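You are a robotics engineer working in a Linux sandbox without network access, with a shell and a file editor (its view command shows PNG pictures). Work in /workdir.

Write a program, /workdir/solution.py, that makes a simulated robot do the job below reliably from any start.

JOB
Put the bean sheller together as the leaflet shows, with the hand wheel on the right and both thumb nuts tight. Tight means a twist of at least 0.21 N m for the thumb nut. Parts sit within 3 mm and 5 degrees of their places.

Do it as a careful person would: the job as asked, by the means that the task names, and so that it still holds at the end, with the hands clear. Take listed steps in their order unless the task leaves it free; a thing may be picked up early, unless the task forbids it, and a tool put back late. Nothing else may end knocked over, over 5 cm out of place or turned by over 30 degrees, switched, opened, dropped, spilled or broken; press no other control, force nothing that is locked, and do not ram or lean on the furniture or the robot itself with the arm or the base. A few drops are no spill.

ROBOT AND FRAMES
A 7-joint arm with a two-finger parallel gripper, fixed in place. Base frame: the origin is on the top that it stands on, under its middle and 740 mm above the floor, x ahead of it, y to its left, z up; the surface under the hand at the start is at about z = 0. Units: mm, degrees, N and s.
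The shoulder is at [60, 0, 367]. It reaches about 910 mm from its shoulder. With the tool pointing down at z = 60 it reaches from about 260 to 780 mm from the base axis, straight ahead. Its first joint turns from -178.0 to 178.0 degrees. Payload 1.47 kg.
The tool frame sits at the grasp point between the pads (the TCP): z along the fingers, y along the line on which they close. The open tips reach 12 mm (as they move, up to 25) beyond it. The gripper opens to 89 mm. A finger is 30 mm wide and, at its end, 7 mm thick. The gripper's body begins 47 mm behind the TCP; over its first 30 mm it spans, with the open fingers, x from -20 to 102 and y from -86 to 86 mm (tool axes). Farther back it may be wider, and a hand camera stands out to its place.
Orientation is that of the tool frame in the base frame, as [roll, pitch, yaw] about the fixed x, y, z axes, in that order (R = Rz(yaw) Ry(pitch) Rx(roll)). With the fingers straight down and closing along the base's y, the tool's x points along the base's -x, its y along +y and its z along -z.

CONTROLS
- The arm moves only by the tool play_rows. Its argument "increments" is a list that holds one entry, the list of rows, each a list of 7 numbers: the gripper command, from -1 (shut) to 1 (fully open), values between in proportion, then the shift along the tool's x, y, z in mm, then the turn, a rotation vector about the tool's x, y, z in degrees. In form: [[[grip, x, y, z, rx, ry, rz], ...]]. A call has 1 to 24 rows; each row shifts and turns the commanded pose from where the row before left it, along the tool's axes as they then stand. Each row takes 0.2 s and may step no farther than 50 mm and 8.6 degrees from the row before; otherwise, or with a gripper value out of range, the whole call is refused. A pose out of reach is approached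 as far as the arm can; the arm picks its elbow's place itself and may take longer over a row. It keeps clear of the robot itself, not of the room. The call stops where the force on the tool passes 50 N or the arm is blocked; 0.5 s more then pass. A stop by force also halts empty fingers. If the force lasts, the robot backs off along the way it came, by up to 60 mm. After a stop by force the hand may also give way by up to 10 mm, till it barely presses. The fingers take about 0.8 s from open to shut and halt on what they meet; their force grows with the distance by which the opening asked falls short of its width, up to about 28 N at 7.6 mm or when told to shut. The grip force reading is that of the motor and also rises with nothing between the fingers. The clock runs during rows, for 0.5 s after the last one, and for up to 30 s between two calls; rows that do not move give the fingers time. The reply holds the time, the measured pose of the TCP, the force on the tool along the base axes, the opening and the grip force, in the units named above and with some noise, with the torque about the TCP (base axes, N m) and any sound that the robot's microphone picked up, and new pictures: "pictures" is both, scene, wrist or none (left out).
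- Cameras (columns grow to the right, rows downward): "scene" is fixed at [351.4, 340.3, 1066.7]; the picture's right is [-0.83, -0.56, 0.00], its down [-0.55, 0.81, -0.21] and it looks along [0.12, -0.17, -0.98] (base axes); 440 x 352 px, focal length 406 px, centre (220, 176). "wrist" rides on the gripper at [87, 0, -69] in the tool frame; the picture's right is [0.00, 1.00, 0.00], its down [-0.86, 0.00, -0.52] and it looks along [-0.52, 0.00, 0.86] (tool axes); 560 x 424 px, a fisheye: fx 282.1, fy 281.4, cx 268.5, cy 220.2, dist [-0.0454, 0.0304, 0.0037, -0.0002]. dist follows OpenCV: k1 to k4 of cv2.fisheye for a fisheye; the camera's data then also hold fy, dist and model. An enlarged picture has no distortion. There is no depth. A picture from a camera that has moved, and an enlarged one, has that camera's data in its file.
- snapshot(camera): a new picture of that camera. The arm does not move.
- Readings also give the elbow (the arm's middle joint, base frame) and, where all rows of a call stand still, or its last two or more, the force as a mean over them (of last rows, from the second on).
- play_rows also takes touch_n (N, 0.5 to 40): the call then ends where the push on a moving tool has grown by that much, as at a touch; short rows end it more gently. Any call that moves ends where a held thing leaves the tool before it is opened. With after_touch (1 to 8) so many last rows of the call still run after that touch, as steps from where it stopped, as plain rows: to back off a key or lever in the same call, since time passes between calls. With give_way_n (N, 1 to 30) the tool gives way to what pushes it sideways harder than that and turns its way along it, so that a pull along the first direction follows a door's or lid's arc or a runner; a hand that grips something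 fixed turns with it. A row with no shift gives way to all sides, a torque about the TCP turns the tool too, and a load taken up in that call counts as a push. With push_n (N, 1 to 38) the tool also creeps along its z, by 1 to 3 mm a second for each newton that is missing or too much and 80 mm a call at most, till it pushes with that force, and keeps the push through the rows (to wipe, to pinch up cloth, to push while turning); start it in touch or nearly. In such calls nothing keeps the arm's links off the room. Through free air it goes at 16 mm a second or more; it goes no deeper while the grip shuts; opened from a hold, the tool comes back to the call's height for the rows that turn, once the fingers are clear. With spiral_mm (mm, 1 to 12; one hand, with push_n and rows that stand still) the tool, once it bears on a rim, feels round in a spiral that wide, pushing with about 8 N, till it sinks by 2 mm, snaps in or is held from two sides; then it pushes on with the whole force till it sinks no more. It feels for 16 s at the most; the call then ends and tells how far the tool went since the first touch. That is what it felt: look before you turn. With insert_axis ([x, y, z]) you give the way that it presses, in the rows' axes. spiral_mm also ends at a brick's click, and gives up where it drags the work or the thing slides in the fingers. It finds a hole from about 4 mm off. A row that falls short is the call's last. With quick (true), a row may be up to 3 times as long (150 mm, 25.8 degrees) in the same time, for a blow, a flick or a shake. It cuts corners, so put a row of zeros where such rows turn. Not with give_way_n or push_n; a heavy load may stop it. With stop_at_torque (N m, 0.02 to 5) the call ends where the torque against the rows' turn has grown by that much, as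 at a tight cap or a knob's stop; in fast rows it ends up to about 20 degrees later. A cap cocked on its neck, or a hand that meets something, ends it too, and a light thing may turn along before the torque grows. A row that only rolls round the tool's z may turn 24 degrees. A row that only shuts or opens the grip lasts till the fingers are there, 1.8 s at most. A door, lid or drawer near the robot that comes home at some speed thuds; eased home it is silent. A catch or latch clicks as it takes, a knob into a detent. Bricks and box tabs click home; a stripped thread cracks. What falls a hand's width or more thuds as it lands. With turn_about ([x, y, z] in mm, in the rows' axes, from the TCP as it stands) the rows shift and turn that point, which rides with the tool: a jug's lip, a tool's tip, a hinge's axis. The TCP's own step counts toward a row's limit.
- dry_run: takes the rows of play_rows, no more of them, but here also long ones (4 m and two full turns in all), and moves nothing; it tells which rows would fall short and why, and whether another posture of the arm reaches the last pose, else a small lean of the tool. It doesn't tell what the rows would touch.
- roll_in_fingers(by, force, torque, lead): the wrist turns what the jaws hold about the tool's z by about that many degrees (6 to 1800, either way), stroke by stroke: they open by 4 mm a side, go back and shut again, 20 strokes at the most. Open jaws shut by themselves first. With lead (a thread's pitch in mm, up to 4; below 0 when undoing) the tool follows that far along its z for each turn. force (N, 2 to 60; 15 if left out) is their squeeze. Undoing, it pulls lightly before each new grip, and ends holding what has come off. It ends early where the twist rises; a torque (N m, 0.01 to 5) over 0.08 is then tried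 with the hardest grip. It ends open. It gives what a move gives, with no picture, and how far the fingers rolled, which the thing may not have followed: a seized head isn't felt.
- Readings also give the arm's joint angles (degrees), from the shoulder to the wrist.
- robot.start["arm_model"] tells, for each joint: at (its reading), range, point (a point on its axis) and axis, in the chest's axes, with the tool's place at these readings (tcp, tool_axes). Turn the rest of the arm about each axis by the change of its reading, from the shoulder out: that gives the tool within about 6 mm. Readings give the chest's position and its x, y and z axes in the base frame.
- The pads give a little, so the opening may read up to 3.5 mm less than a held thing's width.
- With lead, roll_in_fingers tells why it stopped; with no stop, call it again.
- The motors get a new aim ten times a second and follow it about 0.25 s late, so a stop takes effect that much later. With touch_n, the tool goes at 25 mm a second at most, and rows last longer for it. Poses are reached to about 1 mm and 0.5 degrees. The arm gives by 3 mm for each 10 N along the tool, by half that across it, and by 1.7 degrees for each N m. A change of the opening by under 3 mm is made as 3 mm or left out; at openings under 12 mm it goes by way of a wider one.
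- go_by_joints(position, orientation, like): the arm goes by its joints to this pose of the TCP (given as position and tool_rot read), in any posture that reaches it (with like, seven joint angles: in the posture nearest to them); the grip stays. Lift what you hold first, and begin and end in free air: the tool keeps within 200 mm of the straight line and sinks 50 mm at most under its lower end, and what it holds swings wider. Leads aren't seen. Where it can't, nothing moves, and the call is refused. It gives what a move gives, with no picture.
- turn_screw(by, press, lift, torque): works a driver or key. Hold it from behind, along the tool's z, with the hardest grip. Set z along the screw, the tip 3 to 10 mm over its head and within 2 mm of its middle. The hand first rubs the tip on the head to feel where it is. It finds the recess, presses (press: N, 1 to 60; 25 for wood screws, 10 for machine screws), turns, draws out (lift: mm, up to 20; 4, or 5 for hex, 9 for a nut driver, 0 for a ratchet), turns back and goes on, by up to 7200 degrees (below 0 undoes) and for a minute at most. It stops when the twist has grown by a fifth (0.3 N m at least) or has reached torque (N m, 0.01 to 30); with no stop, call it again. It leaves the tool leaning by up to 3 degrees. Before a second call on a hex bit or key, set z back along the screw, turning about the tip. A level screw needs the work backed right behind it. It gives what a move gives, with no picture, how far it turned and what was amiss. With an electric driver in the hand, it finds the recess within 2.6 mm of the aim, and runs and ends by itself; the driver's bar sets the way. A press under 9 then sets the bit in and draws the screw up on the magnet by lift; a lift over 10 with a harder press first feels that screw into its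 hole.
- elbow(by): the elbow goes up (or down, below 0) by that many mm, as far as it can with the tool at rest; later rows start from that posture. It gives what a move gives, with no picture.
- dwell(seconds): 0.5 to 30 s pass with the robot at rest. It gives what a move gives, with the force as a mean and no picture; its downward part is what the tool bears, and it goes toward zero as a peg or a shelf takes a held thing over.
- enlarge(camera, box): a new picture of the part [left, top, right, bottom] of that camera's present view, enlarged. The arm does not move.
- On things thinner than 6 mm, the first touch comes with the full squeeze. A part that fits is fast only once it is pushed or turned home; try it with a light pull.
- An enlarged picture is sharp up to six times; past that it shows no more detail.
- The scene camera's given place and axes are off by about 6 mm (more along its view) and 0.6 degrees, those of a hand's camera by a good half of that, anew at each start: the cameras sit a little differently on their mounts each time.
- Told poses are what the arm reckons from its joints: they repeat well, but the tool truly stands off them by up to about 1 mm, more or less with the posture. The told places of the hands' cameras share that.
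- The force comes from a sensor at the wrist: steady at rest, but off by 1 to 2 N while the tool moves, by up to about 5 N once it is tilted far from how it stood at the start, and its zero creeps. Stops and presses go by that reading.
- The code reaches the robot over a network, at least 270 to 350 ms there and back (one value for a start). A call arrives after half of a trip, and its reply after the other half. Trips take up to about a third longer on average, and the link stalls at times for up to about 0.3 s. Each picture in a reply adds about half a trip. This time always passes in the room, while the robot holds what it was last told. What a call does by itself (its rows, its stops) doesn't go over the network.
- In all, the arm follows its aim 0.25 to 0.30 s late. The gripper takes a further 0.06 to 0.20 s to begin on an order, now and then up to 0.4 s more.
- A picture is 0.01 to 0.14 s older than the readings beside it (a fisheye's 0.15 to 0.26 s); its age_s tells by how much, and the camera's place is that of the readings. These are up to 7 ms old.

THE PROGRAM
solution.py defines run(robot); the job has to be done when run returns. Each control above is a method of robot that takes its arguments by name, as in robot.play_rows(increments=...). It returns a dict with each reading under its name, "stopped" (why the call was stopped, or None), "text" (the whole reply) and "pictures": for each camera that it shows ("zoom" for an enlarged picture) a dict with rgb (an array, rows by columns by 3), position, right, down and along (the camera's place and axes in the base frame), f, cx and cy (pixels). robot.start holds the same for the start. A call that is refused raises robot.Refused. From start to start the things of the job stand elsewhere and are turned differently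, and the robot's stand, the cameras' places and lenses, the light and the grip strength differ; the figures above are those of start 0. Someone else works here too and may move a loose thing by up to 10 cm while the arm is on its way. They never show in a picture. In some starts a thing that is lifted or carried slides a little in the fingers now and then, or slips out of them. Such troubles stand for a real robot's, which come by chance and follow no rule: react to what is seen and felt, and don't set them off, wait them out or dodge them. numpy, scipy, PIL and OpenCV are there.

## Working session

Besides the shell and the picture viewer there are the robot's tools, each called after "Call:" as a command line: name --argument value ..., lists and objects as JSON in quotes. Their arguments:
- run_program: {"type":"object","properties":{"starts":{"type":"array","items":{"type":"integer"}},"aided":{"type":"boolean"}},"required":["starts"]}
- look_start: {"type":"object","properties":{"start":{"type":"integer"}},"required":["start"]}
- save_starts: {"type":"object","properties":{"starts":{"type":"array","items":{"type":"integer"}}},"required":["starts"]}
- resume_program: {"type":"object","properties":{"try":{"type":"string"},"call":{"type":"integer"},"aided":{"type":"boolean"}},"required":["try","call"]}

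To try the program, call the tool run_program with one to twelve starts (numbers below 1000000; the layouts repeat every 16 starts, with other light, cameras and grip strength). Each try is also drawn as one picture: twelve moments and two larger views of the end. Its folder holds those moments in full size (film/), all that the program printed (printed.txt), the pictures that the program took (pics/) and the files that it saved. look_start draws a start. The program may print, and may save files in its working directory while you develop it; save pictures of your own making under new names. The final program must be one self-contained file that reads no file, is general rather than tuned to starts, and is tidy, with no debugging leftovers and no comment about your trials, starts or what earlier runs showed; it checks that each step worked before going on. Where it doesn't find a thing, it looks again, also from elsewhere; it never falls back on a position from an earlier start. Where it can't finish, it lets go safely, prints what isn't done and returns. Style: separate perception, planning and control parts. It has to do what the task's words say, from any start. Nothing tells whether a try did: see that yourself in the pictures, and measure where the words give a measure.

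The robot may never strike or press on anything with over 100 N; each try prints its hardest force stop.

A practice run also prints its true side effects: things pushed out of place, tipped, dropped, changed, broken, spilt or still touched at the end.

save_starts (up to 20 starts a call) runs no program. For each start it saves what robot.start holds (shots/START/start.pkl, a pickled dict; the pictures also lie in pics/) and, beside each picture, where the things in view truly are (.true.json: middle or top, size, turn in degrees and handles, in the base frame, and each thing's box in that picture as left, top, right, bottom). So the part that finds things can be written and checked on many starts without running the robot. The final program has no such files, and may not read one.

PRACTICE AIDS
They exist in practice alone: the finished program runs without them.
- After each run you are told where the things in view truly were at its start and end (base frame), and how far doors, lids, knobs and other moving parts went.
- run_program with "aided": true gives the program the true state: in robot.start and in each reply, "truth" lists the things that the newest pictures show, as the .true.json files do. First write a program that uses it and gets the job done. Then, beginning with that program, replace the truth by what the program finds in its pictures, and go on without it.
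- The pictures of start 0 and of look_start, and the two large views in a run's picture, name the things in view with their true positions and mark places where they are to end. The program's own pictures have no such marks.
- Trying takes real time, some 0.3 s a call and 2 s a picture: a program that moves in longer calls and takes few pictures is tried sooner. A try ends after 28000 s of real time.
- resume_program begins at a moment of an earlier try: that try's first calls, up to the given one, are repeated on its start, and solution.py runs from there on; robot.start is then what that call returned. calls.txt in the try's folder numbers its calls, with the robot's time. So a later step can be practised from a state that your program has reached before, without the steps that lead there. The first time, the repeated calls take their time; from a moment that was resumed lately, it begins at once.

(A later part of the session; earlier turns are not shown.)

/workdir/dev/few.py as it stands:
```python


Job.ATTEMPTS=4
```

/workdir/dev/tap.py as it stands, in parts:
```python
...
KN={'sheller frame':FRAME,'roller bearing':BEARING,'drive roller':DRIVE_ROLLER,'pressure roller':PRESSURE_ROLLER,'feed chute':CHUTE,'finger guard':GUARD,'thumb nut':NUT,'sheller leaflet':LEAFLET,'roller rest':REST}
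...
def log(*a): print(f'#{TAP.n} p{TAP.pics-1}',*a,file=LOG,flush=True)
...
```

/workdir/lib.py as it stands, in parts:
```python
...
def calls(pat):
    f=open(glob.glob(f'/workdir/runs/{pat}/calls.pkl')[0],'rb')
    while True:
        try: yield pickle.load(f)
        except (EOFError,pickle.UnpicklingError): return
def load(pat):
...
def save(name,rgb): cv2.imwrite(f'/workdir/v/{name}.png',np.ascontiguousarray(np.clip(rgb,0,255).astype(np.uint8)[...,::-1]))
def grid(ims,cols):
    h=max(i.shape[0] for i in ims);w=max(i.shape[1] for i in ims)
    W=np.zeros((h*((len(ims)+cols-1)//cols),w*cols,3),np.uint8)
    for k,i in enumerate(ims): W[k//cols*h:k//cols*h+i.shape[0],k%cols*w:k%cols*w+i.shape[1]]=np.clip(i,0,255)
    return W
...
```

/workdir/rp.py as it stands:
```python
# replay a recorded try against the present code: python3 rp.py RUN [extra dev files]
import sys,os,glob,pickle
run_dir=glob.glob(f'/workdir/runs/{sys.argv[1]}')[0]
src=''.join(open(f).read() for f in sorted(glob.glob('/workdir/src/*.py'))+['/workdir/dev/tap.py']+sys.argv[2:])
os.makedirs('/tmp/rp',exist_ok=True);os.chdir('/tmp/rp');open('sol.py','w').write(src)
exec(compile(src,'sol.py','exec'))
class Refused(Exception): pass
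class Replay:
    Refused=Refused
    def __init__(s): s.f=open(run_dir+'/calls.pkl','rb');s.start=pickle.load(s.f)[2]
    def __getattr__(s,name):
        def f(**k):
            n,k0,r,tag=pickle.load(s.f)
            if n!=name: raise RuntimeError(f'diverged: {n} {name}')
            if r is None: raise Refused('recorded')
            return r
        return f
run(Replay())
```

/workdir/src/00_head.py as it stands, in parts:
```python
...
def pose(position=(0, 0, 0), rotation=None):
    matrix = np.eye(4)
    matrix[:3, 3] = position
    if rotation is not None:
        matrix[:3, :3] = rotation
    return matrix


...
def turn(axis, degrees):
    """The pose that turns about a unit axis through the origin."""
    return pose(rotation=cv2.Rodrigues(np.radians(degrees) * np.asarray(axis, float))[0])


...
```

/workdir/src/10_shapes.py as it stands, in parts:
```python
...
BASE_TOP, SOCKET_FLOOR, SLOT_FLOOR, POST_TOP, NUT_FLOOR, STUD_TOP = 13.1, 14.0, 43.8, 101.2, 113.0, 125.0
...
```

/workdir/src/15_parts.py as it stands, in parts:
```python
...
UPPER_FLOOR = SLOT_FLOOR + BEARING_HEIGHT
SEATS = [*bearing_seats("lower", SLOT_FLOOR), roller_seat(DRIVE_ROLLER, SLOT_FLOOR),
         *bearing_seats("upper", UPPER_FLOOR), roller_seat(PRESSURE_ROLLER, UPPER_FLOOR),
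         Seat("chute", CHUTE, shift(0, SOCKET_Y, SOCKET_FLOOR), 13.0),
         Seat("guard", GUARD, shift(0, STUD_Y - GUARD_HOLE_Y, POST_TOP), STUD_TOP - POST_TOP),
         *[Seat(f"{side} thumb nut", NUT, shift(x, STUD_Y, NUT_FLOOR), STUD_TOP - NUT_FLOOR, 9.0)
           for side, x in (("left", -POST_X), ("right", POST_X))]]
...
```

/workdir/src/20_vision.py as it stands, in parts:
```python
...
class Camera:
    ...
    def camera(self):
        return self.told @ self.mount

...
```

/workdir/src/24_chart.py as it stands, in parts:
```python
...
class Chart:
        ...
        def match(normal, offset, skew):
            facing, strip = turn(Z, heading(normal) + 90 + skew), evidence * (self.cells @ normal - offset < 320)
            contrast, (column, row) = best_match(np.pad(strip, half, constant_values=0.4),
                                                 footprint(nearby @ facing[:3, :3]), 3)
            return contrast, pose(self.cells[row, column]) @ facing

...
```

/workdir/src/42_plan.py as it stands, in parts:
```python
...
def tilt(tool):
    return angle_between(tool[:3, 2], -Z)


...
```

```bash
cd /workdir; cat > b1.py <<'EOF'
from lib import *
import re,os
rows=[]
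for d in sorted(glob.glob('runs/028_start*')):
    name=os.path.basename(d)
    L=[l for l in open(d+'/log.txt') if 'slide_in' in l and 'TROUBLE' not in l or 'SEAT' in l]
    C=[(n,k,{a:b for a,b in r.items() if a!='pictures'},t) for n,k,r,t in calls(name) if r is not None]
    for l in L:
        if 'SEAT' in l: seat=' '.join(l.split()[3:-1]);continue
        m=re.match(r'#(\d+) p\d+\s+slide_in (\w+) aside (\S+) \[(.*?)\] (.*)',l)
        end=int(m[1]);ok=m[2]=='True';aside=float(m[3]);off=np.array(m[4].split(),float);steps=m[5].split()
        i=end
        while C[i-1][3] in('slide_in','push_down'): i-=1
        seq=C[i:end+1]
        tool=lambda r:pose(r['position'],Rotation.from_euler('xyz',r['tool_rot'],degrees=True).as_matrix())
        Tend=tool(seq[-1][2])
        fr=[t for n,k,r,_ in C[:end] for t in (r.get('truth') or []) if t['name']=='sheller frame'][-1]
        A=turn(Z,fr['yaw'])[:3,:3]
        last_dwell=max(j for j,c in enumerate(seq) if c[0]=='dwell' and j<len(seq)-len(steps)+1 and all(x[0]!='play_rows' or True for x in seq[:j]) and sum(x[0]=='play_rows' for x in seq[j:])>=len(steps))
        zero=np.mean([np.r_[c[2].get('mean force',c[2]['force']),c[2]['moment']] for c in seq[last_dwell-2:last_dwell+1]],0)
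        entry=POST_TOP-(SLOT_FLOOR if 'lower' in seat else UPPER_FLOOR)
        out=[]
        for c in seq[last_dwell:last_dwell+len(steps)+1]:
            T=tool(c[2]);p=(T[:3,3]-Tend[:3,3])@A+off[:3]+(aside,0,-entry);w=np.r_[c[2]['force'],c[2]['moment']]-zero
            out.append(np.r_[p,w[:3]@A,w[3:]@A*1000])
        rows.append((name,seat,ok,aside,np.array(out),tilt(Tend),Tend[:3,2]@A))
pickle.dump(rows,open('/tmp/b1.pkl','wb'))
for name,seat,ok,aside,o,tl,ax in rows:
    c=np.argmax(o[:,5]>2.5);hi=o[o[:,5]>12]
    j=np.argmax(o[:,5]>=14.5) if (o[:,5]>=14.5).any() else len(o)-1
    print(name[-3:],seat[:11].ljust(11),int(ok),'as %4.1f'%aside,'t%2.0f'%tl,'home %4.1f %4.1f'%tuple(o[0,:2]),'contact %4.1f %4.1f %4.1f'%tuple(o[c,:3]),'@15 %4.1f %4.1f adv %3.1f'%(o[j,0],o[j,1],o[c,2]-o[j,2]),'end adv %3.1f F%2.0f'%(o[c,2]-o[-1,2],o[-1,5]),'Fxy',o[c:j+1,3:5].mean(0).round(1),'lev',(np.cross(Z,o[c+1:j+1,6:].sum(0))/o[c+1:j+1,5].sum())[:2].round(1))
EOF
python3 b1.py
```

```text
145 left lower  0 as  0.0 t 0 home -1.1 -0.1 contact -1.0 -0.4 -4.5 @15 -1.0 -0.5 adv 0.0 end adv 0.0 F15 Fxy [ 1.5 -3.8] lev [ 12.8 -12.8]
145 left lower  1 as  0.6 t 0 home  0.2  0.2 contact  0.4  0.1 -3.7 @15 -0.4  0.2 adv 1.0 end adv 7.6 F17 Fxy [ 1.2 -2.3] lev [ 4.4 -0.9]
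145 right lower 0 as  0.0 t11 home  0.0  0.1 contact -0.3  0.0 -5.5 @15 -0.2 -0.1 adv 0.0 end adv 0.2 F19 Fxy [ 0.4 -3.3] lev [  4.2 -10.9]
145 right lower 0 as  0.6 t11 home  1.5 -0.3 contact  1.1 -0.5 -4.8 @15  1.1 -0.7 adv 0.1 end adv 0.1 F16 Fxy [ 1.4 -3.1] lev [-1.3 -9.8]
145 right lower 0 as  0.0 t11 home -0.5 -0.4 contact -0.6 -0.7 -5.1 @15 -0.6 -0.9 adv 0.1 end adv 0.1 F16 Fxy [ 0.2 -3.3] lev [  7.6 -10.4]
145 right lower 1 as  0.6 t11 home  0.1 -0.2 contact  0.2 -0.2 -4.7 @15  0.8 -0.4 adv 1.1 end adv 7.5 F25 Fxy [ 1.1 -2.9] lev [-1.2 -5.2]
145 left upper  0 as  0.0 t45 home -0.1  0.1 contact -0.2 -0.0 -3.7 @15 -0.6  0.6 adv 1.4 end adv 1.4 F17 Fxy [ 1.5 -1.5] lev [  0.4 -10.4]
145 left upper  1 as -0.6 t45 home -0.5  0.1 contact -0.5 -0.1 -3.3 @15 -1.1  0.2 adv 1.0 end adv 7.8 F20 Fxy [ 0.8 -1.8] lev [  6.1 -13.4]
145 right upper 0 as  0.0 t 1 home  0.0  0.1 contact  0.0 -0.2 -4.7 @15  0.0 -0.3 adv 4.0 end adv 4.0 F15 Fxy [ 0.9 -3.3] lev [ -0.4 -12.4]
145 right upper 0 as -0.6 t 0 home -0.5  0.1 contact -0.5 -0.8 -5.2 @15 -0.6 -0.8 adv 0.0 end adv 0.0 F16 Fxy [ 0.3 -4.5] lev [ 11.4 -20.3]
145 right upper 1 as  0.0 t 1 home  0.4 -0.3 contact  0.0 -0.7 -6.2 @15  0.0 -0.7 adv 2.5 end adv 5.5 F14 Fxy [ 0.6 -3.6] lev [  1.5 -10. ]
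148 left lower  1 as  0.0 t 1 home -0.3  0.8 contact -0.3 -0.3 -5.0 @15  0.2 -0.5 adv 6.6 end adv 6.6 F14 Fxy [ 2.5 -1.1] lev [ 9.5 -4.7]
148 right lower 0 as  0.0 t 1 home -0.1  0.1 contact -0.3 -0.0 -5.2 @15 -0.3 -0.0 adv 0.7 end adv 0.7 F13 Fxy [ 2.4 -1.5] lev [12.9 -6.4]
148 right lower 0 as  0.6 t 1 home  0.5 -0.1 contact  0.1 -0.2 -5.0 @15 -0.1 -0.3 adv 1.2 end adv 3.9 F19 Fxy [ 2.3 -1. ] lev [ 7.8 -4.4]
148 right lower 0 as  1.2 t 1 home  1.6  0.0 contact  1.1 -0.8 -4.9 @15  1.2 -0.8 adv 0.0 end adv 0.0 F16 Fxy [ 3.8 -1.7] lev [ 7.3 -6.2]
148 right lower 0 as  0.6 t 1 home  0.7 -0.2 contact  0.0 -0.4 -5.2 @15 -0.0 -0.5 adv 0.9 end adv 3.2 F19 Fxy [ 2.8 -1.4] lev [ 8.2 -2.4]
148 right lower 0 as  1.2 t 1 home  1.7  0.3 contact  1.4 -0.7 -4.9 @15  1.5 -0.8 adv 0.1 end adv 0.1 F15 Fxy [ 2.9 -1.6] lev [ 5.1 -1.9]
148 right lower 0 as  0.6 t 1 home  0.5 -0.4 contact  0.8 -0.6 -5.1 @15  0.2 -0.7 adv 1.5 end adv 1.5 F14 Fxy [ 2.4 -0.8] lev [10.6 -4. ]
148 right lower 1 as  1.2 t 1 home  1.2  0.6 contact  0.8 -0.5 -5.6 @15  0.1 -0.4 adv 0.9 end adv 5.4 F20 Fxy [ 2.5 -1.8] lev [ 8.4 -4.6]
148 left upper  1 as  0.0 t 1 home  0.2 -0.9 contact -0.1 -0.9 -4.4 @15 -0.3 -0.5 adv 2.7 end adv 7.4 F18 Fxy [ 2.9 -0.6] lev [11.5  0.8]
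148 right upper 1 as  0.0 t10 home  0.1 -0.1 contact -0.1  0.7 -5.9 @15  0.1  0.9 adv 5.3 end adv 5.3 F13 Fxy [ 2.4 -0. ] lev [ 8.3 -3.8]
149 left lower  1 as  0.0 t21 home  0.0 -0.3 contact  0.1  0.7 -4.0 @15  0.2  0.5 adv 1.2 end adv 8.1 F20 Fxy [-0.5  4. ] lev [-4.9 21.1]
149 right lower 1 as  0.0 t 0 home -0.7 -0.3 contact -0.1 -0.2 -3.5 @15  0.2 -0.3 adv 4.8 end adv 9.0 F16 Fxy [-1.4  1. ] lev [-5.4  0.7]
149 left upper  1 as  0.0 t20 home  0.5  0.1 contact  0.2  0.4 -4.5 @15  0.3  0.1 adv 1.1 end adv 7.6 F23 Fxy [-1.   3.2] lev [-4.2 20.8]
150 left lower  0 as  0.0 t 1 home  0.2 -0.4 contact  0.4 -0.2 -3.9 @15 -0.2 -0.3 adv 1.1 end adv 1.1 F15 Fxy [1.3 1.9] lev [ 0.9 -4.5]
150 left lower  0 as -0.6 t 1 home -1.1 -0.5 contact -1.5 -0.6 -5.2 @15 -1.4 -0.6 adv 0.0 end adv 1.3 F29 Fxy [-0.   0.6] lev [1.5 4.8]
150 left lower  1 as  0.0 t 1 home  0.2 -0.3 contact  0.0 -0.3 -5.3 @15 -0.3 -1.1 adv 3.9 end adv 6.2 F16 Fxy [2.  1.2] lev [ 2.8 11.7]
150 right lower 0 as  0.0 t10 home -0.1  0.0 contact -0.0  0.6 -3.8 @15  0.1  1.4 adv 4.8 end adv 4.8 F14 Fxy [0.2 3.3] lev [ 3.8 21.7]
150 right lower 1 as  0.6 t10 home  0.8  0.3 contact -0.1  0.6 -2.5 @15  0.4  1.6 adv 2.5 end adv 10.2 F27 Fxy [0.3 3. ] lev [ 1.5 20.2]
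150 right lower 0 as  0.0 t 8 home -0.2 -2.4 contact -0.8 -1.0 -4.3 @15 -2.2  0.6 adv 7.0 end adv 7.0 F 7 Fxy [-1.1  2.5] lev [44.1 38.4]
150 right lower 0 as  0.6 t 2 home  0.5  0.1 contact  0.1 -0.6 -7.3 @15  0.1 -0.6 adv 0.0 end adv 0.7 F22 Fxy [1.1 1.2] lev [-0.5  1.1]
150 right lower 0 as  0.0 t19 home -0.4 -0.6 contact -0.5 -0.6 -1.3 @15 -0.3  0.3 adv 8.5 end adv 8.5 F14 Fxy [-0.   1.7] lev [6.7 2.7]
150 right lower 0 as  0.6 t24 home  1.7 -0.8 contact  1.6 -0.9 -3.0 @15  1.6 -0.9 adv 0.1 end adv 0.2 F18 Fxy [0.9 2.4] lev [3.3 5.6]
150 right lower 0 as  1.2 t32 home  1.8 -1.4 contact  1.7 -0.9 -2.3 @15  1.5 -0.1 adv 4.9 end adv 4.9 F18 Fxy [0.  2.5] lev [ 2.1 20.6]
151 left lower  0 as  0.0 t 0 home -0.2  0.2 contact -0.2  0.2 -4.9 @15  0.4  0.2 adv 2.5 end adv 2.5 F15 Fxy [-2.4 -0.9] lev [-6.2 -4.1]
151 left lower  0 as  0.6 t 1 home  0.4 -0.1 contact  0.6 -0.3 -4.6 @15  0.6 -0.2 adv 1.0 end adv 1.0 F15 Fxy [-2.7 -0.9] lev [-10.6   2. ]
151 left lower  0 as  0.0 t 0 home  0.7 -0.4 contact  0.9 -0.9 -5.1 @15  1.0 -0.9 adv 0.0 end adv 0.0 F17 Fxy [-2.5 -1.6] lev [-13.3  -5.9]
151 left lower  0 as -0.6 t 0 home -0.3  0.2 contact -0.1  0.1 -5.2 @15  0.5 -0.2 adv 2.9 end adv 3.8 F16 Fxy [-2.1 -1.2] lev [-6.4 -0.5]
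151 left lower  0 as -1.2 t 1 home -1.8 -0.1 contact -0.6 -0.7 -4.9 @15 -0.6 -0.8 adv 0.0 end adv 0.0 F16 Fxy [-2.3 -1.3] lev [-4.2 -5.2]
151 left lower  0 as -0.6 t 0 home -1.3  0.2 contact -1.3 -0.6 -5.0 @15 -1.3 -0.6 adv 0.1 end adv 5.1 F43 Fxy [-3.1 -1.8] lev [-10.2  -7.7]
151 left lower  0 as  0.0 t 1 home -0.2 -0.3 contact  0.0 -0.5 -4.9 @15  0.6  0.0 adv 0.3 end adv 0.3 F13 Fxy [-2.8 -1.5] lev [-3.3 -2. ]
151 left lower  0 as  0.6 t 1 home  0.5  0.4 contact  0.7 -0.1 -5.0 @15  0.4 -0.1 adv 0.8 end adv 0.8 F16 Fxy [-2.2 -1.1] lev [-11.9   1.3]
151 left lower  1 as  0.0 t 0 home  0.2  0.6 contact -0.3 -0.1 -5.4 @15  0.4 -0.4 adv 2.2 end adv 6.9 F16 Fxy [-0.6 -0.7] lev [-2.  -4.2]
151 right lower 1 as  0.0 t 0 home  0.1  0.3 contact  0.3 -0.0 -4.1 @15  0.4 -0.2 adv 2.0 end adv 7.4 F19 Fxy [-2.1 -0.2] lev [-6.3  4.6]
151 left upper  1 as  0.0 t 0 home -0.2  0.5 contact  0.3  0.9 -5.1 @15  0.4  1.0 adv 2.5 end adv 6.4 F17 Fxy [-1.2  0.1] lev [-3.7 -1.6]
151 right upper 1 as  0.0 t 0 home -0.1 -0.0 contact  0.0  0.2 -4.3 @15  0.6 -0.2 adv 2.7 end adv 7.7 F18 Fxy [-2.6 -0.4] lev [-9.9  1.3]
152 left lower  1 as  0.0 t 1 home  0.4  0.5 contact  0.5 -0.1 -5.0 @15  0.6  0.0 adv 0.0 end adv 6.8 F26 Fxy [-1.5 -2.8] lev [ -9.7 -14.6]
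152 right lower 1 as  0.0 t 1 home -0.2  0.2 contact -0.0 -0.4 -5.0 @15  0.0 -0.6 adv 1.9 end adv 6.3 F18 Fxy [-1.9 -2.3] lev [-7.8 -5.2]
152 left upper  0 as  0.0 t 0 home  0.5 -0.2 contact  0.7 -0.6 -4.8 @15  0.8 -0.5 adv 0.2 end adv 0.2 F15 Fxy [-1.  -3.2] lev [-15.9 -10.9]
152 left upper  0 as -0.6 t 1 home -0.3 -0.6 contact  0.2 -0.4 -4.9 @15  0.2 -0.4 adv 3.7 end adv 3.7 F14 Fxy [-0.8 -2.3] lev [ 0.7 -5.1]
152 left upper  1 as  0.0 t 0 home -0.3  0.3 contact -0.2 -0.3 -5.2 @15  0.1 -0.3 adv 5.9 end adv 5.9 F14 Fxy [-0.9 -2.6] lev [-3.3 -8.2]
152 right upper 1 as  0.0 t12 home -0.5 -0.1 contact -0.3 -0.1 -3.6 @15  1.1  0.6 adv 1.0 end adv 8.3 F28 Fxy [-1.8 -1.1] lev [-10.4  -6.6]
154 left lower  0 as  0.0 t 1 home -0.3 -0.0 contact  0.2 -0.2 -3.9 @15  0.7 -0.0 adv 1.3 end adv 1.6 F20 Fxy [-2.4  0.6] lev [-9.9  1.3]
154 left lower  1 as -0.6 t 1 home -0.6 -0.2 contact -0.1 -0.3 -5.2 @15 -0.0 -0.3 adv 0.5 end adv 6.9 F21 Fxy [-2.1  0.2] lev [-8.1 -0.9]
154 right lower 1 as  0.0 t 1 home -0.2  0.0 contact -0.3  0.5 -5.4 @15 -0.3  0.5 adv 2.9 end adv 6.0 F14 Fxy [-2.4  0.9] lev [-8.6 12.2]
154 left upper  1 as  0.0 t41 home -0.1  0.4 contact -0.1  1.2 -10.8 @15 -0.0  1.0 adv 0.2 end adv 0.2 F17 Fxy [-2.2  2.2] lev [-7.5 19.8]
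155 left lower  0 as  0.0 t 1 home  0.1  0.4 contact -0.3 -0.4 -4.2 @15 -0.4 -0.3 adv 0.0 end adv 0.0 F17 Fxy [ 0.9 -2.8] lev [ 8.6 -9.4]
155 left lower  1 as  0.6 t 0 home  0.2  0.1 contact  0.3 -0.2 -5.4 @15  0.1 -0.2 adv 0.2 end adv 6.0 F26 Fxy [ 1.2 -2.5] lev [  2.2 -11.3]
155 right lower 1 as  0.0 t 1 home -0.2 -0.6 contact -0.5 -0.4 -4.4 @15 -0.4 -0.2 adv 0.5 end adv 8.4 F20 Fxy [ 1.2 -3.5] lev [ 2.6 -0.7]
155 left upper  0 as  0.0 t 1 home -0.1  0.4 contact -0.3 -0.6 -5.7 @15 -0.3 -0.6 adv 0.5 end adv 1.3 F17 Fxy [ 1.5 -2.9] lev [  7.1 -12.4]
155 left upper  1 as  0.6 t 0 home  0.6 -0.1 contact  0.3 -0.6 -5.8 @15  0.0 -0.7 adv 0.5 end adv 5.7 F21 Fxy [ 1.4 -3.5] lev [  3.9 -10.3]
155 right upper 0 as  0.0 t10 home -0.5  0.1 contact -0.5 -0.1 -4.1 @15 -0.5  0.1 adv 0.0 end adv 0.0 F18 Fxy [ 0.3 -4. ] lev [  7.6 -16.2]
155 right upper 0 as  0.6 t10 home  0.5  0.2 contact  1.4 -0.5 -4.0 @15  1.4 -0.4 adv 0.1 end adv 0.1 F15 Fxy [ 1.6 -3.4] lev [ -1.7 -17.9]
155 right upper 1 as  0.0 t 9 home  0.3 -0.6 contact  0.3 -0.3 -4.3 @15 -0.2 -0.3 adv 0.3 end adv 7.6 F18 Fxy [ 0.2 -3.7] lev [ 2.  -4.2]
158 left lower  0 as  0.0 t 1 home -0.0  0.5 contact -0.1  0.5 -5.2 @15 -0.1  0.4 adv 0.1 end adv -0.1 F22 Fxy [ 1.9 -2.2] lev [ 7.2 -3.2]
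158 left lower  1 as  0.6 t 1 home  0.5  0.5 contact  0.5  0.1 -5.2 @15  0.2 -0.2 adv 0.3 end adv 6.6 F25 Fxy [ 1.6 -2.4] lev [  2.4 -14.9]
158 right lower 0 as  0.0 t 0 home  1.2  0.1 contact  1.1 -0.1 -4.4 @15  1.1 -0.1 adv 0.0 end adv 2.4 F27 Fxy [ 2.4 -2.8] lev [ 5.  -9.7]
158 right lower 1 as -0.6 t 1 home -1.0  0.2 contact -0.5 -0.3 -4.3 @15 -0.6 -0.1 adv 0.4 end adv 7.1 F18 Fxy [ 2.4 -2.7] lev [7.1 1.4]
158 left upper  0 as  0.0 t 0 home -0.3  0.7 contact -0.1  1.2 -5.1 @15  0.1  1.3 adv 4.6 end adv 4.6 F13 Fxy [ 1.5 -1.3] lev [ 7.7 -5. ]
158 left upper  0 as  0.6 t 0 home  0.7 -0.3 contact  0.7  0.9 -5.0 @15  0.1  0.7 adv 5.8 end adv 5.8 F13 Fxy [ 1.2 -0.2] lev [2.8 1.3]
158 left upper  0 as  0.0 t 0 home -0.6 -0.4 contact -0.3  0.5 -5.8 @15 -0.4  0.7 adv 0.4 end adv 0.4 F15 Fxy [ 1.8 -1.2] lev [14.  -0.8]
158 left upper  1 as  0.6 t 0 home  0.8  0.1 contact  0.2  1.1 -6.3 @15  0.1  1.2 adv 6.0 end adv 6.0 F13 Fxy [ 1.3 -0.6] lev [2.8 3.1]
158 right upper 1 as  0.0 t10 home  0.0  0.1 contact -0.3  0.7 -3.7 @15 -0.5  0.8 adv 0.9 end adv 8.3 F22 Fxy [ 0.8 -2.4] lev [ 4.5 -0.2]
159 left lower  0 as  0.0 t 1 home -0.4 -0.2 contact  0.0  0.3 -4.9 @15  0.1  0.6 adv 0.1 end adv 2.0 F21 Fxy [-1.   4.5] lev [ 0.9 12.5]
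159 left lower  1 as  0.6 t 0 home  0.5 -0.1 contact  0.5  0.5 -4.9 @15  0.4  0.5 adv 0.4 end adv 7.5 F23 Fxy [-0.3  4.3] lev [-5.6 12.9]
159 right lower 0 as  0.0 t 0 home  0.4  0.2 contact  0.4 -0.3 -4.7 @15  0.4 -0.3 adv 0.0 end adv 0.0 F13 Fxy [-0.4  1.5] lev [-9.1  3.7]
159 right lower 0 as -0.6 t 0 home -0.4  0.4 contact -0.9 -0.2 -4.9 @15 -0.9 -0.2 adv 0.0 end adv 0.0 F18 Fxy [-2.1  2.6] lev [-3.5 11.5]
159 right lower 0 as  0.0 t 1 home  0.3  0.2 contact  0.7 -0.4 -5.2 @15  0.8 -0.5 adv 0.0 end adv 3.6 F38 Fxy [-1.  2.] lev [-5.1  8. ]
159 right lower 0 as -0.6 t 1 home -1.0 -0.1 contact -0.8 -0.4 -5.2 @15 -1.0 -0.3 adv 0.0 end adv 0.3 F33 Fxy [-2.1  2.9] lev [-1.9 10.1]
159 right lower 0 as  0.0 t 1 home  0.0 -0.1 contact  1.0 -0.3 -4.9 @15  1.0 -0.3 adv 0.0 end adv 0.0 F16 Fxy [-0.8  2.3] lev [-8.8  5.3]
159 right lower 1 as -0.6 t 1 home -0.8  0.1 contact -0.6 -0.3 -4.6 @15  0.2 -0.6 adv 7.5 end adv 7.5 F12 Fxy [-0.6  1.3] lev [-0.4  5.4]
```

```bash
cd /workdir; cat > b2.py <<'EOF'
from lib import *
import sys
name=sys.argv[1];a,b=int(sys.argv[2]),int(sys.argv[3])
C=[(n,k,{a:b for a,b in r.items() if a!='pictures'},t) for n,k,r,t in calls(name) if r is not None]
tool=lambda r:pose(r['position'],Rotation.from_euler('xyz',r['tool_rot'],degrees=True).as_matrix())
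last=None
for i,(n,k,r,t) in enumerate(C):
    if 'position' not in r: continue
    T=tool(r)
    if a<=i<=b:
        cmd=np.zeros(3);rot=np.zeros(3)
        if n=='play_rows':
            R=np.array(k['increments'][0]);cmd=last[:3,:3]@R[:,1:4].sum(0);rot=last[:3,:3]@R[:,4:].sum(0)
        print(i,n[:5],len(k['increments'][0]) if n=='play_rows' else ' ','cmd',cmd.round(1),rot.round(1),'moved',(T[:3,3]-last[:3,3]).round(1),'F',np.array(r['force']),np.array(r['joint angles']),r['stopped'] or '')
    last=T
print(C[a+3][2]['text'])
EOF
python3 b2.py 028_start151 108 180
```

```text
108 play_ 2 cmd [  0.   -0.2 -33.7] [0. 0. 0.] moved [  0.5   0.  -33.6] F [-0.4 -0.2 -0.7] [ 18.3   0.5   5.1 151.5  -0.2  28.1 -74.1] 
109 dwell   cmd [0. 0. 0.] [0. 0. 0.] moved [0.  0.  0.2] F [-0.6 -0.4 -0.8] [ 18.3   0.4   5.1 151.5  -0.2  28.2 -74.1] 
111 play_ 1 cmd [ 0.1  0.1 -4.6] [-0.   0.3 -0.2] moved [ 0.   0.2 -5.2] F [-0.3 -0.7 -0.9] [ 18.3   1.4   5.1 151.5  -0.4  27.2 -73.9] 
112 dwell   cmd [0. 0. 0.] [0. 0. 0.] moved [0.  0.  0.2] F [ 0.  -0.4 -0.8] [ 18.3   1.3   5.1 151.5  -0.4  27.2 -74. ] 
113 play_ 1 cmd [-0.2 -0.3 -0.3] [ 0.2  0.2 -0.2] moved [ 0.  -0.2 -0.4] F [-0.4 -0.5 -0.9] [ 18.1   1.6   5.  151.1   0.8  27.8 -74.7] 
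114 dwell   cmd [0. 0. 0.] [0. 0. 0.] moved [0.1 0.1 0.1] F [-0.5 -0.6 -0.6] [ 18.1   1.6   5.  151.1   0.7  27.8 -74.6] 
115 play_ 1 cmd [-0.3 -0.2  0. ] [-0.1 -0.4  0.3] moved [-0.7 -1.1 -0.3] F [-0.6 -0.2 -0.9] [ 18.2   1.2   5.  151.8  -0.4  27.  -74.1] 
116 dwell   cmd [0. 0. 0.] [0. 0. 0.] moved [ 0.  -0.1  0. ] F [-0.4 -0.3 -1. ] [ 18.2   1.3   5.  151.8  -0.4  27.1 -74.1] 
117 play_ 1 cmd [0.5 1.  0.3] [ 0.2  0.2 -0.2] moved [0.8 1.2 0.9] F [-0.2 -0.6 -0.9] [ 18.1   1.3   5.  151.5   0.7  27.2 -74.6] 
118 dwell   cmd [0. 0. 0.] [0. 0. 0.] moved [-0.1 -0.1 -0.1] F [-0.2 -0.3 -0.9] [ 18.1   1.3   5.  151.6   0.7  27.2 -74.6] 
119 play_ 1 cmd [-0.3 -0.1 -0.5] [-0.3  0.1  0.3] moved [-0.1  0.2 -0.4] F [ 0.1 -0.2 -0.9] [ 18.3   1.6   5.1 151.1  -0.4  27.9 -74. ] 
120 dwell   cmd [0. 0. 0.] [0. 0. 0.] moved [-0.3  0.  -0.1] F [-0.4 -0.3 -1.2] [ 18.2   1.6   5.1 151.1  -0.3  27.8 -74. ] 
121 dwell   cmd [0. 0. 0.] [0. 0. 0.] moved [0. 0. 0.] F [-0.4 -0.4 -0.9] [ 18.2   1.6   5.1 151.1  -0.3  27.8 -74. ] 
122 dwell   cmd [0. 0. 0.] [0. 0. 0.] moved [ 0.  -0.1  0. ] F [-0.4 -0.1 -1.1] [ 18.2   1.6   5.1 151.1  -0.3  27.8 -74. ] 
123 play_ 3 cmd [-0.  -0.  -1.5] [0. 0. 0.] moved [ 0.   0.1 -1.7] F [-0.6 -0.1 -1. ] [ 18.2   1.9   5.1 151.1  -0.4  27.6 -74. ] 
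124 play_ 3 cmd [-0.  -0.  -1.5] [0. 0. 0.] moved [ 0.  -0.1 -1.2] F [-0.6 -0.5  0.1] [ 18.2   2.2   5.1 151.1  -0.4  27.3 -73.9] 
125 play_ 3 cmd [-0.  -0.  -1.5] [0. 0. 0.] moved [0. 0. 0.] F [-1.5 -0.9  2.9] [ 18.2   2.2   5.1 151.1  -0.5  27.3 -73.9] 
126 play_ 3 cmd [-0.2 -0.1 -1.5] [0. 0. 0.] moved [ 0.3  0.1 -0.2] F [-3.1 -1.4  7.4] [ 18.2   2.2   5.1 151.1  -0.6  27.3 -73.8] 
127 play_ 3 cmd [-0.4 -0.2 -1.5] [0. 0. 0.] moved [ 0.1 -0.1 -0.2] F [-2.7 -1.4  8.9] [ 18.2   2.2   5.1 151.2  -0.6  27.  -73.8] 
128 play_ 3 cmd [-0.4 -0.2 -1.5] [0. 0. 0.] moved [ 0.1  0.3 -0.7] F [-2.6 -1.8 11.1] [ 18.2   2.3   5.1 151.3  -0.6  26.7 -73.7] 
129 play_ 3 cmd [-0.4 -0.3 -1.5] [0. 0. 0.] moved [ 0.2 -0.2 -0.6] F [-2.8 -2.  12.2] [ 18.2   2.5   5.  151.3  -0.7  26.5 -73.7] 
130 play_ 3 cmd [-0.4 -0.3 -1.5] [0. 0. 0.] moved [-0.1  0.  -0.8] F [-2.7 -1.8 13.7] [ 18.2   2.5   5.  151.5  -0.7  26.2 -73.7] 
131 play_ 2 cmd [2.3 0.9 6.6] [0. 0. 0.] moved [0.1 0.  0. ] F [-0.9 -0.4  0.4] [ 18.2   2.6   5.1 151.2  -0.6  26.6 -73.8] 
132 play_ 1 cmd [-0.   0.  10.4] [0. 0. 0.] moved [-0.8 -0.4 10.8] F [-0.8 -0.4 -1.1] [ 18.1   0.6   5.2 151.1  -0.2  28.9 -74.2] 
133 play_ 1 cmd [-0.4 -0.3  0. ] [ 0.3 -0.3 -0.2] moved [ 0.3 -0.2 -0.6] F [-0.5 -0.4 -1. ] [ 18.    0.4   5.1 151.6   0.9  28.  -75.2] 
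134 dwell   cmd [0. 0. 0.] [0. 0. 0.] moved [0. 0. 0.] F [-0.3 -0.3 -0.7] [ 18.    0.4   5.1 151.6   0.8  28.  -75.2] 
136 play_ 1 cmd [ 0.7  0.2 -4.8] [0.1 0.3 0. ] moved [ 1.   0.3 -4.5] F [-0.4 -0.5 -0.5] [ 18.    1.4   5.1 151.4   0.7  27.2 -75.1] 
137 dwell   cmd [0. 0. 0.] [0. 0. 0.] moved [-0.2  0.   0. ] F [-0.6 -0.5 -1.1] [ 18.    1.4   5.1 151.4   0.7  27.2 -75.1] 
138 play_ 1 cmd [-0.2  0.2 -0.1] [-0.3  0.4 -0.2] moved [-0.1 -0.1 -0.5] F [-0.6 -0.3 -0.8] [ 18.    1.7   5.1 151.    0.7  27.8 -74.7] 
139 dwell   cmd [0. 0. 0.] [0. 0. 0.] moved [0.  0.  0.1] F [-0.7 -0.4 -0.8] [ 18.    1.7   5.1 151.    0.7  27.8 -74.7] 
140 play_ 1 cmd [-0.   0.3  0.3] [-0.1 -0.1  0.3] moved [-0.3  1.1  1. ] F [-0.5 -0.6 -1. ] [ 18.1   1.5   5.2 151.    0.7  28.  -75. ] 
141 dwell   cmd [0. 0. 0.] [0. 0. 0.] moved [0. 0. 0.] F [-0.8 -0.5 -0.8] [ 18.1   1.5   5.2 151.    0.7  28.  -75. ] 
142 play_ 1 cmd [ 0.2 -0.8 -0.7] [-0.1 -0.1 -0.2] moved [ 0.2 -1.3 -1.7] F [-0.5 -0.6 -1.1] [ 18.1   1.8   5.1 151.   -0.4  27.7 -73.6] 
143 dwell   cmd [0. 0. 0.] [0. 0. 0.] moved [0.1 0.1 0.2] F [-0.6 -0.2 -1.3] [ 18.1   1.8   5.1 151.   -0.4  27.7 -73.6] 
144 play_ 1 cmd [-0.   0.4  0.8] [0.4 0.1 0.2] moved [-0.1  0.2  0.7] F [-0.5 -0.5 -1. ] [ 18.    1.6   5.1 151.1   0.7  27.8 -75.2] 
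145 dwell   cmd [0. 0. 0.] [0. 0. 0.] moved [-0.1  0.1  0. ] F [-0.1 -0.2 -1.2] [ 18.    1.6   5.1 151.1   0.7  27.8 -75.2] 
146 dwell   cmd [0. 0. 0.] [0. 0. 0.] moved [0. 0. 0.] F [-0.4  0.  -0.9] [ 18.    1.6   5.1 151.1   0.7  27.8 -75.2] 
147 dwell   cmd [0. 0. 0.] [0. 0. 0.] moved [0. 0. 0.] F [-0.4 -0.2 -1. ] [ 18.    1.6   5.1 151.1   0.7  27.8 -75.2] 
148 play_ 3 cmd [-0.   0.  -1.5] [0. 0. 0.] moved [ 0.1  0.  -1.5] F [-0.3 -0.2 -0.9] [ 18.    1.9   5.1 151.1   0.7  27.6 -75.2] 
149 play_ 3 cmd [-0.   0.  -1.5] [0. 0. 0.] moved [ 0.  -0.2 -1.1] F [-0.1  0.  -0.8] [ 18.    2.1   5.1 151.1   0.6  27.3 -75.2] 
150 play_ 3 cmd [ 0.1  0.  -1.5] [0. 0. 0.] moved [0.1 0.  0.1] F [-1.1 -0.6  2.4] [ 18.    2.2   5.1 151.    0.6  27.3 -75.2] 
151 play_ 3 cmd [-0.1 -0.1 -1.5] [0. 0. 0.] moved [ 0.1  0.1 -0.2] F [-3.4 -1.3  7.6] [ 18.    2.3   5.1 150.9   0.6  27.4 -75.2] 
152 play_ 3 cmd [-0.5 -0.2 -1.5] [0. 0. 0.] moved [-0.1 -0.1 -0.1] F [-3.  -1.2  9.2] [ 17.9   2.2   5.1 151.1   0.7  27.2 -75.3] 
153 play_ 3 cmd [-0.4 -0.1 -1.5] [0. 0. 0.] moved [ 0.1  0.1 -0.7] F [-3.5 -1.8 10.4] [ 17.9   2.3   5.1 151.1   1.1  27.  -75.7] 
154 play_ 3 cmd [-0.5 -0.3 -1.5] [0. 0. 0.] moved [-0.1  0.   0. ] F [-3.4 -2.1 13.7] [ 17.9   2.3   5.1 151.2   1.   26.9 -75.6] 
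155 play_ 2 cmd [1.6 0.6 7. ] [0. 0. 0.] moved [-0.1  0.   0. ] F [ 0.3  0.1 -2.4] [ 17.9   2.3   5.2 151.1   0.7  27.  -75.3] 
156 play_ 1 cmd [-0.  -0.1  8.6] [0. 0. 0.] moved [ 0.  -0.2  8.9] F [-0.3 -0.2 -1.1] [ 17.9   0.6   5.2 151.    0.9  28.9 -75.4] 
157 play_ 1 cmd [-0.6  0.1 -0.1] [-0.1 -0.1 -0.3] moved [-0.8  0.  -0.2] F [-0.2 -0.2 -0.6] [ 17.9   0.5   5.2 151.1   0.9  28.8 -74.8] 
158 dwell   cmd [0. 0. 0.] [0. 0. 0.] moved [0. 0. 0.] F [-0.3 -0.1 -0.6] [ 17.9   0.5   5.2 151.1   0.9  28.8 -74.8] 
160 play_ 1 cmd [-0.3  0.3 -4.8] [-0.1 -0.2  0.1] moved [-0.5  0.8 -5. ] F [-0.6 -0.3 -0.7] [ 18.    1.3   5.3 151.6   0.7  27.2 -74.5] 
161 dwell   cmd [0. 0. 0.] [0. 0. 0.] moved [0.2 0.  0.2] F [-0.3 -0.4 -0.6] [ 18.    1.2   5.3 151.6   0.7  27.2 -74.5] 
162 play_ 1 cmd [ 0.2 -0.2 -0.2] [-0.3  0.1  0.3] moved [-0.1  0.2 -0.3] F [-0.5  0.  -0.6] [ 18.1   1.3   5.4 151.6  -0.4  27.2 -73.9] 
163 dwell   cmd [0. 0. 0.] [0. 0. 0.] moved [ 0.1 -0.1  0. ] F [-0.4 -0.3 -0.7] [ 18.1   1.3   5.3 151.6  -0.4  27.2 -73.9] 
164 play_ 1 cmd [ 0.2 -0.3  0.1] [ 0.2  0.2 -0.1] moved [ 0.4 -0.7  0.7] F [-0.8 -0.1 -0.6] [ 18.    1.4   5.3 151.1  -0.3  28.1 -74.2] 
165 dwell   cmd [0. 0. 0.] [0. 0. 0.] moved [0.  0.1 0.1] F [-0.5 -0.2 -0.6] [ 18.    1.4   5.3 151.1  -0.3  28.1 -74.2] 
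166 play_ 1 cmd [-0.1  0.3 -0.7] [ 0.3 -0.3 -0.1] moved [-0.5  0.7 -1.6] F [-0.6 -0.2 -0.7] [ 18.    1.4   5.3 151.6   0.7  27.  -74.5] 
167 dwell   cmd [0. 0. 0.] [0. 0. 0.] moved [ 0.  -0.1  0.1] F [-0.4 -0.1 -0.6] [ 18.    1.4   5.3 151.6   0.7  27.  -74.5] 
168 play_ 1 cmd [ 0.3 -0.3  0.8] [-0.3  0.1  0.3] moved [ 1.3 -0.6  1.1] F [-0.8 -0.3 -0.4] [ 17.9   1.4   5.2 151.4   0.7  27.3 -75.2] 
169 dwell   cmd [0. 0. 0.] [0. 0. 0.] moved [-0.1  0.1  0. ] F [-0.4 -0.3 -0.9] [ 17.9   1.4   5.2 151.4   0.7  27.2 -75.2] 
170 dwell   cmd [0. 0. 0.] [0. 0. 0.] moved [0. 0. 0.] F [-0.1 -0.2 -0.8] [ 17.9   1.4   5.2 151.4   0.7  27.2 -75.2] 
171 dwell   cmd [0. 0. 0.] [0. 0. 0.] moved [0. 0. 0.] F [-0.6 -0.3 -0.7] [ 17.9   1.4   5.2 151.4   0.7  27.2 -75.2] 
172 play_ 3 cmd [-0.   0.  -1.5] [0. 0. 0.] moved [ 0.1  0.1 -1.7] F [-0.4 -0.3 -0.7] [ 17.9   1.6   5.2 151.5   0.6  27.  -75.2] 
173 play_ 3 cmd [-0.   0.  -1.5] [0. 0. 0.] moved [ 0.3 -0.3 -1.1] F [-0.4 -0.8 -0.6] [ 17.9   1.9   5.2 151.5   0.5  26.7 -75.1] 
174 play_ 3 cmd [ 0.  -0.1 -1.5] [0. 0. 0.] moved [-0.1 -0.3 -0.6] F [-0.4 -1.6  1.3] [ 17.9   2.    5.2 151.5   0.5  26.6 -75.1] 
175 play_ 3 cmd [ 0.  -0.2 -1.5] [0. 0. 0.] moved [0. 0. 0.] F [-1.8 -1.4  5.5] [ 17.8   2.1   5.2 151.4   0.5  26.7 -75.1] 
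176 play_ 3 cmd [-0.2 -0.2 -1.5] [0. 0. 0.] moved [0. 0. 0.] F [-2.4 -2.1  9.7] [ 17.8   2.    5.2 151.4   0.5  26.6 -75.1] 
177 play_ 3 cmd [-0.3 -0.3 -1.5] [0. 0. 0.] moved [0. 0. 0.] F [-3.1 -2.2 12.2] [ 17.8   2.1   5.2 151.4   0.5  26.7 -75.1] 
178 play_ 3 cmd [-0.4 -0.3 -1.5] [0. 0. 0.] moved [0.1 0.  0. ] F [-3.8 -2.7 16.4] [ 17.8   2.    5.2 151.4   0.5  26.6 -75.1] 
179 play_ 2 cmd [1.2 0.6 7.1] [0. 0. 0.] moved [-0.1  0.   0. ] F [-0.5 -0.5  0.6] [ 17.8   2.    5.3 151.5   0.5  26.6 -75.1] 
180 play_ 1 cmd [0.  0.  8.1] [0. 0. 0.] moved [-0.6  0.   7.8] F [-0.4 -0.3 -0.8] [ 17.9   0.6   5.4 151.2  -0.2  28.6 -74.4] 
clock: 194.7
position: [390.8, 142.8, 142.2]
tool_rot: [180.0, 0.1, 97.6]
force: [-0.3, -0.7, -0.9]
moment: [0.1, -0.04, -0.01]
grip_width: 18.9
grip_force: 27.9
joint angles: [18.3, 1.4, 5.1, 151.5, -0.4, 27.2, -73.9]
elbow: [115.1, 23.0, 658.9]
joints allow a turn about the tool's z of: [250.0, -100.0]
chest position: [0.0, 0.2, 366.9]
chest axes: [[1.0, 0.0, 0.0], [0.0, 1.0, 0.0], [0.0, 0.0, 1.0]]
```

```bash
cd /workdir; cat > pv.py <<'EOF'
# pv.py RUN i j k ... -> v/pv.png
from lib import *
S=load(sys.argv[1]);ims=[]
for i in map(int,sys.argv[2:]):
    im=S[i]['rgb'];k=min(500/im.shape[1],400/im.shape[0]);im=cv2.resize((255*(im/255)**.8).astype(np.uint8),None,fx=k,fy=k,interpolation=cv2.INTER_AREA)
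    cv2.putText(im,f"{i} {S[i]['tag']}",(5,18),0,.55,(255,0,0),2);ims.append(im)
save('pv',grid(ims,3))
EOF
grep -nE "^#(45[0-9]|4[6-9][0-9]|50[0-2]) " runs/028_start154/log.txt | cut -c1-200; python3 pv.py 028_start154 50 92 93 95 96 98 100 119 195
```

```text
92:#453 p92   measure bearing [-1.2 -0.   8.4 -0.   3.6 -0. ] [0.63]
93:#459 p92   pick [611. 198.  17.] tilt 45 cost 6.6 w 19.1 18.7 [ -18.   39.    9.   96.   42.   66. -129.]
94:#463 p93   measure_load [-0.4  0.4  8.6 -0.1 -7.   0.7] [0.59]
95:#464 p94   measure frame [ 0.2 -2.4 -0.9 -0.   0.1 -0.1] [0.6]
96:#468 p96   measure_load [ 1.3 -0.1 -1.8  0.2  2.1 -0. ] [0.61]
97:#468 p96   align [ 1.3 -0.1 -1.8  0.2  2.1 -0. ] [ 0.2 -0.2  0.3 -0.   0.   0. ] [0.82]
98:#496 p96   push_down -1.4 [ 1. -0. 22.] 18.7
99:#497 p96   slide_in True aside 0.0 [-0.4 -0.6 -6.2  0.3 -0.  -0.3] -3.6:0/3.3 -4.8:0/-16.6 -6.1:0/-13.5 -7.8:0/-3.9 -9.6:1/-12.4 -10.6:1/-12.8 -10.8:8/-0.0 -10.9:11/-1.7 -11.0:17/-1.6
100:#501 p97   measure frame [-0.4  0.5 -0.5 -0.1  0.1  0. ] [0.66]
101:#502 p98   inspect [ 0.9 -0.7  4.2 -1.7 -2.6  0.6] 0.47 []
```

View /workdir/v/pv.png

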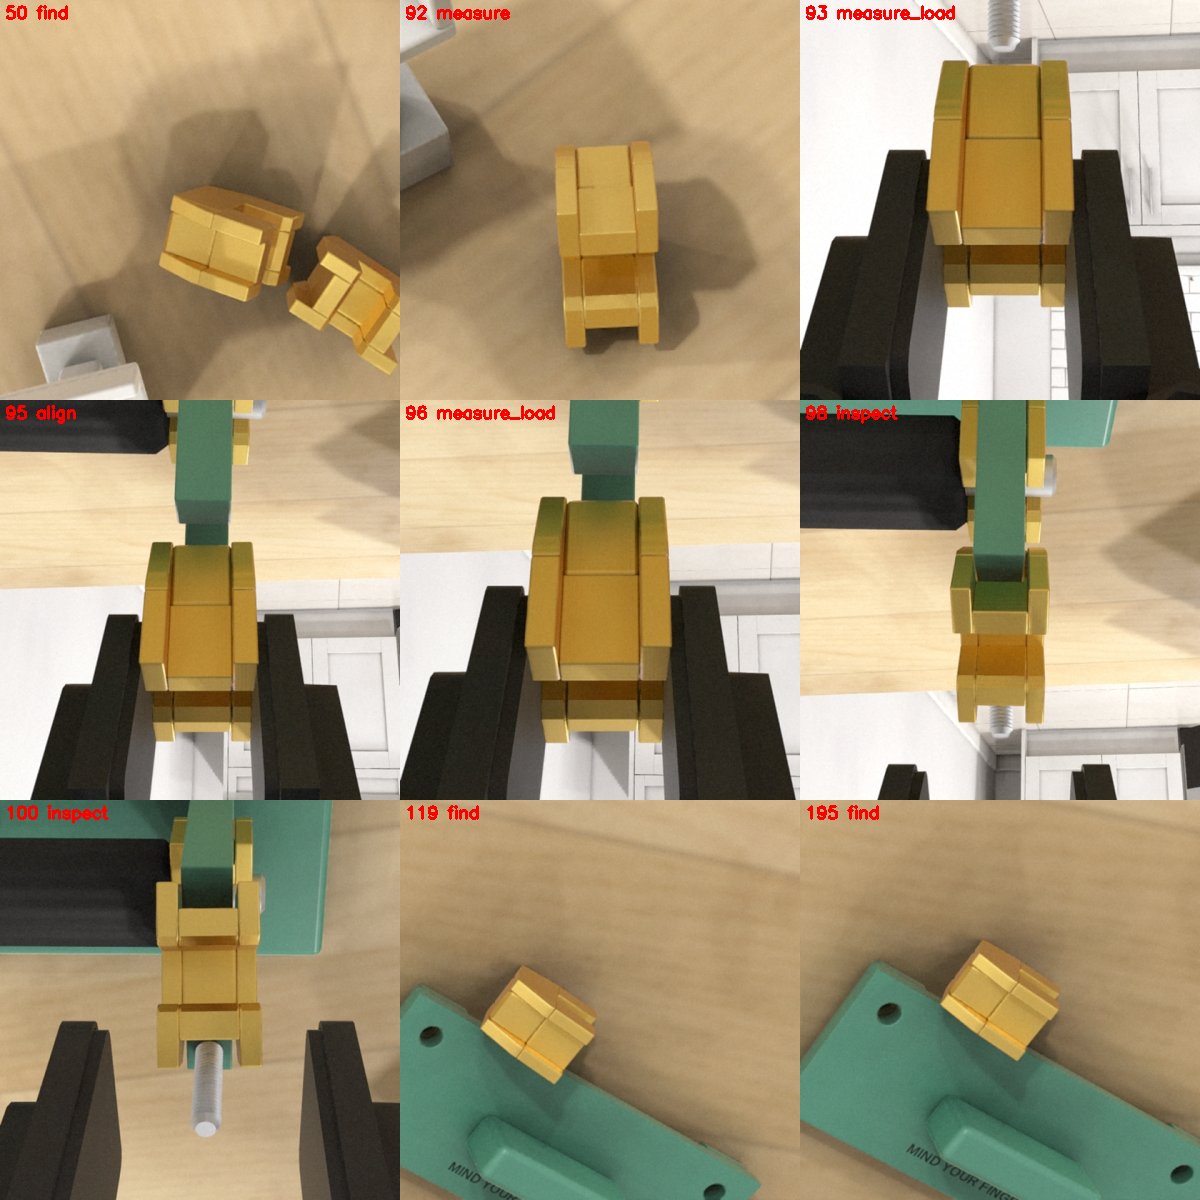

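```bash
cd /workdir; mkdir -p old028 states; cp -r src dev old028/; cat > dev/dump.py <<'EOF'

import sys
STATES=[]
KINDS={k.name:k for k in KN.values()}
def snap(s):
    w=s.world
    return dict(things=[(t.kind.name,t.place.copy()) for t in w.things],built=[(SEATS.index(k),v.copy()) for k,v in w.built.items()],
      load=None if not w.load else (w.load.kind.name,w.load.place.copy(),w.load.kind.grips.index(w.load.grip)),mount=s.arm.camera.mount.copy(),tool=s.arm.tool.copy(),opening=s.arm.opening,joints=s.arm.joints.copy(),pics=TAP.pics,call=TAP.n,
      clutter=[(sh.low,sh.high) for sh,_ in w.clutter],edges=w.table_edges,walls=w.walls)
def dump(cls,name):
    inner=getattr(cls,name)
    def f(s,*a,**k):
        b=snap(s);r=None
        arg=(s.world.things.index(a[0]) if name=='measure' else (SEATS.index(a[0]),a[1]) if name=='inspect' else SEATS.index(a[0]) if name=='bring' else None)
        try: r=inner(s,*a,**k);return r
        finally:
            STATES.append((name,arg,b,snap(s),r if name=='inspect' else None));pickle.dump(STATES,open(f'/workdir/states/{sys.argv[1]}.pkl','wb'))
    setattr(cls,name,f)
for n in ('measure','measure_load','align','inspect','survey'): dump(Scout,n)
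dump(Job,'bring')
EOF
sed -i "s#os.makedirs('/tmp/rp',exist_ok=True);os.chdir('/tmp/rp')#os.makedirs('/tmp/rp/'+sys.argv[1],exist_ok=True);os.chdir('/tmp/rp/'+sys.argv[1])#" rp.py
(for s in 154 152 148 150 159; do python3 rp.py 028_start$s /workdir/dev/few.py /workdir/dev/dump.py >/dev/null 2>&1; done) &
(for s in 145 149 151 155 158; do python3 rp.py 028_start$s /workdir/dev/few.py /workdir/dev/dump.py >/dev/null 2>&1; done) &
sleep 560; ls -la states; tail -qn1 /tmp/rp/*/log.txt
```

```text
total 4880
drwxr-xr-x  2 agent agent   4096 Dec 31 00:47 .
drwxr-xr-x 11 agent agent   4096 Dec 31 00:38 ..
-rw-r--r--  1 agent agent 864788 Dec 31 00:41 028_start145.pkl
-rw-r--r--  1 agent agent 909261 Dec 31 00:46 028_start148.pkl
-rw-r--r--  1 agent agent 312638 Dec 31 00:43 028_start149.pkl
-rw-r--r--  1 agent agent 257584 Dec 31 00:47 028_start150.pkl
-rw-r--r--  1 agent agent 716448 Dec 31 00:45 028_start151.pkl
-rw-r--r--  1 agent agent 799295 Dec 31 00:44 028_start152.pkl
-rw-r--r--  1 agent agent 303120 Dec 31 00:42 028_start154.pkl
-rw-r--r--  1 agent agent 334746 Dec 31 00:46 028_start155.pkl
-rw-r--r--  1 agent agent 471180 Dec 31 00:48 028_start158.pkl
#1257 p248 END 2097.2 cpu 187 MB 611
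#1232 p258 END 1879.1 cpu 167 MB 689
#591 p120 END 976.6 cpu 89 MB 766
#598 p98    SWING [-43.  11.  -0. 102.   0.  68. 120.] [-74.  26.   0.  82.   0.  72. 120.] [-71.  26.  -3.  82.   1.  72. 120.] 2.6 2.5
#1149 p168 END 1807.1 cpu 103 MB 490
#647 p114 END 959.3 cpu 74 MB 458
#989 p235 END 1728.0 cpu 231 MB 1126
#737 p128 END 1137.2 cpu 78 MB 455
#767 p137   survey 1140.9 lacking [] leaflets ['-1 7 1 0 0'] frame -1 -0 0 0 0 clutter 160 223 walls [(180, -692), (-90, -832)]
```

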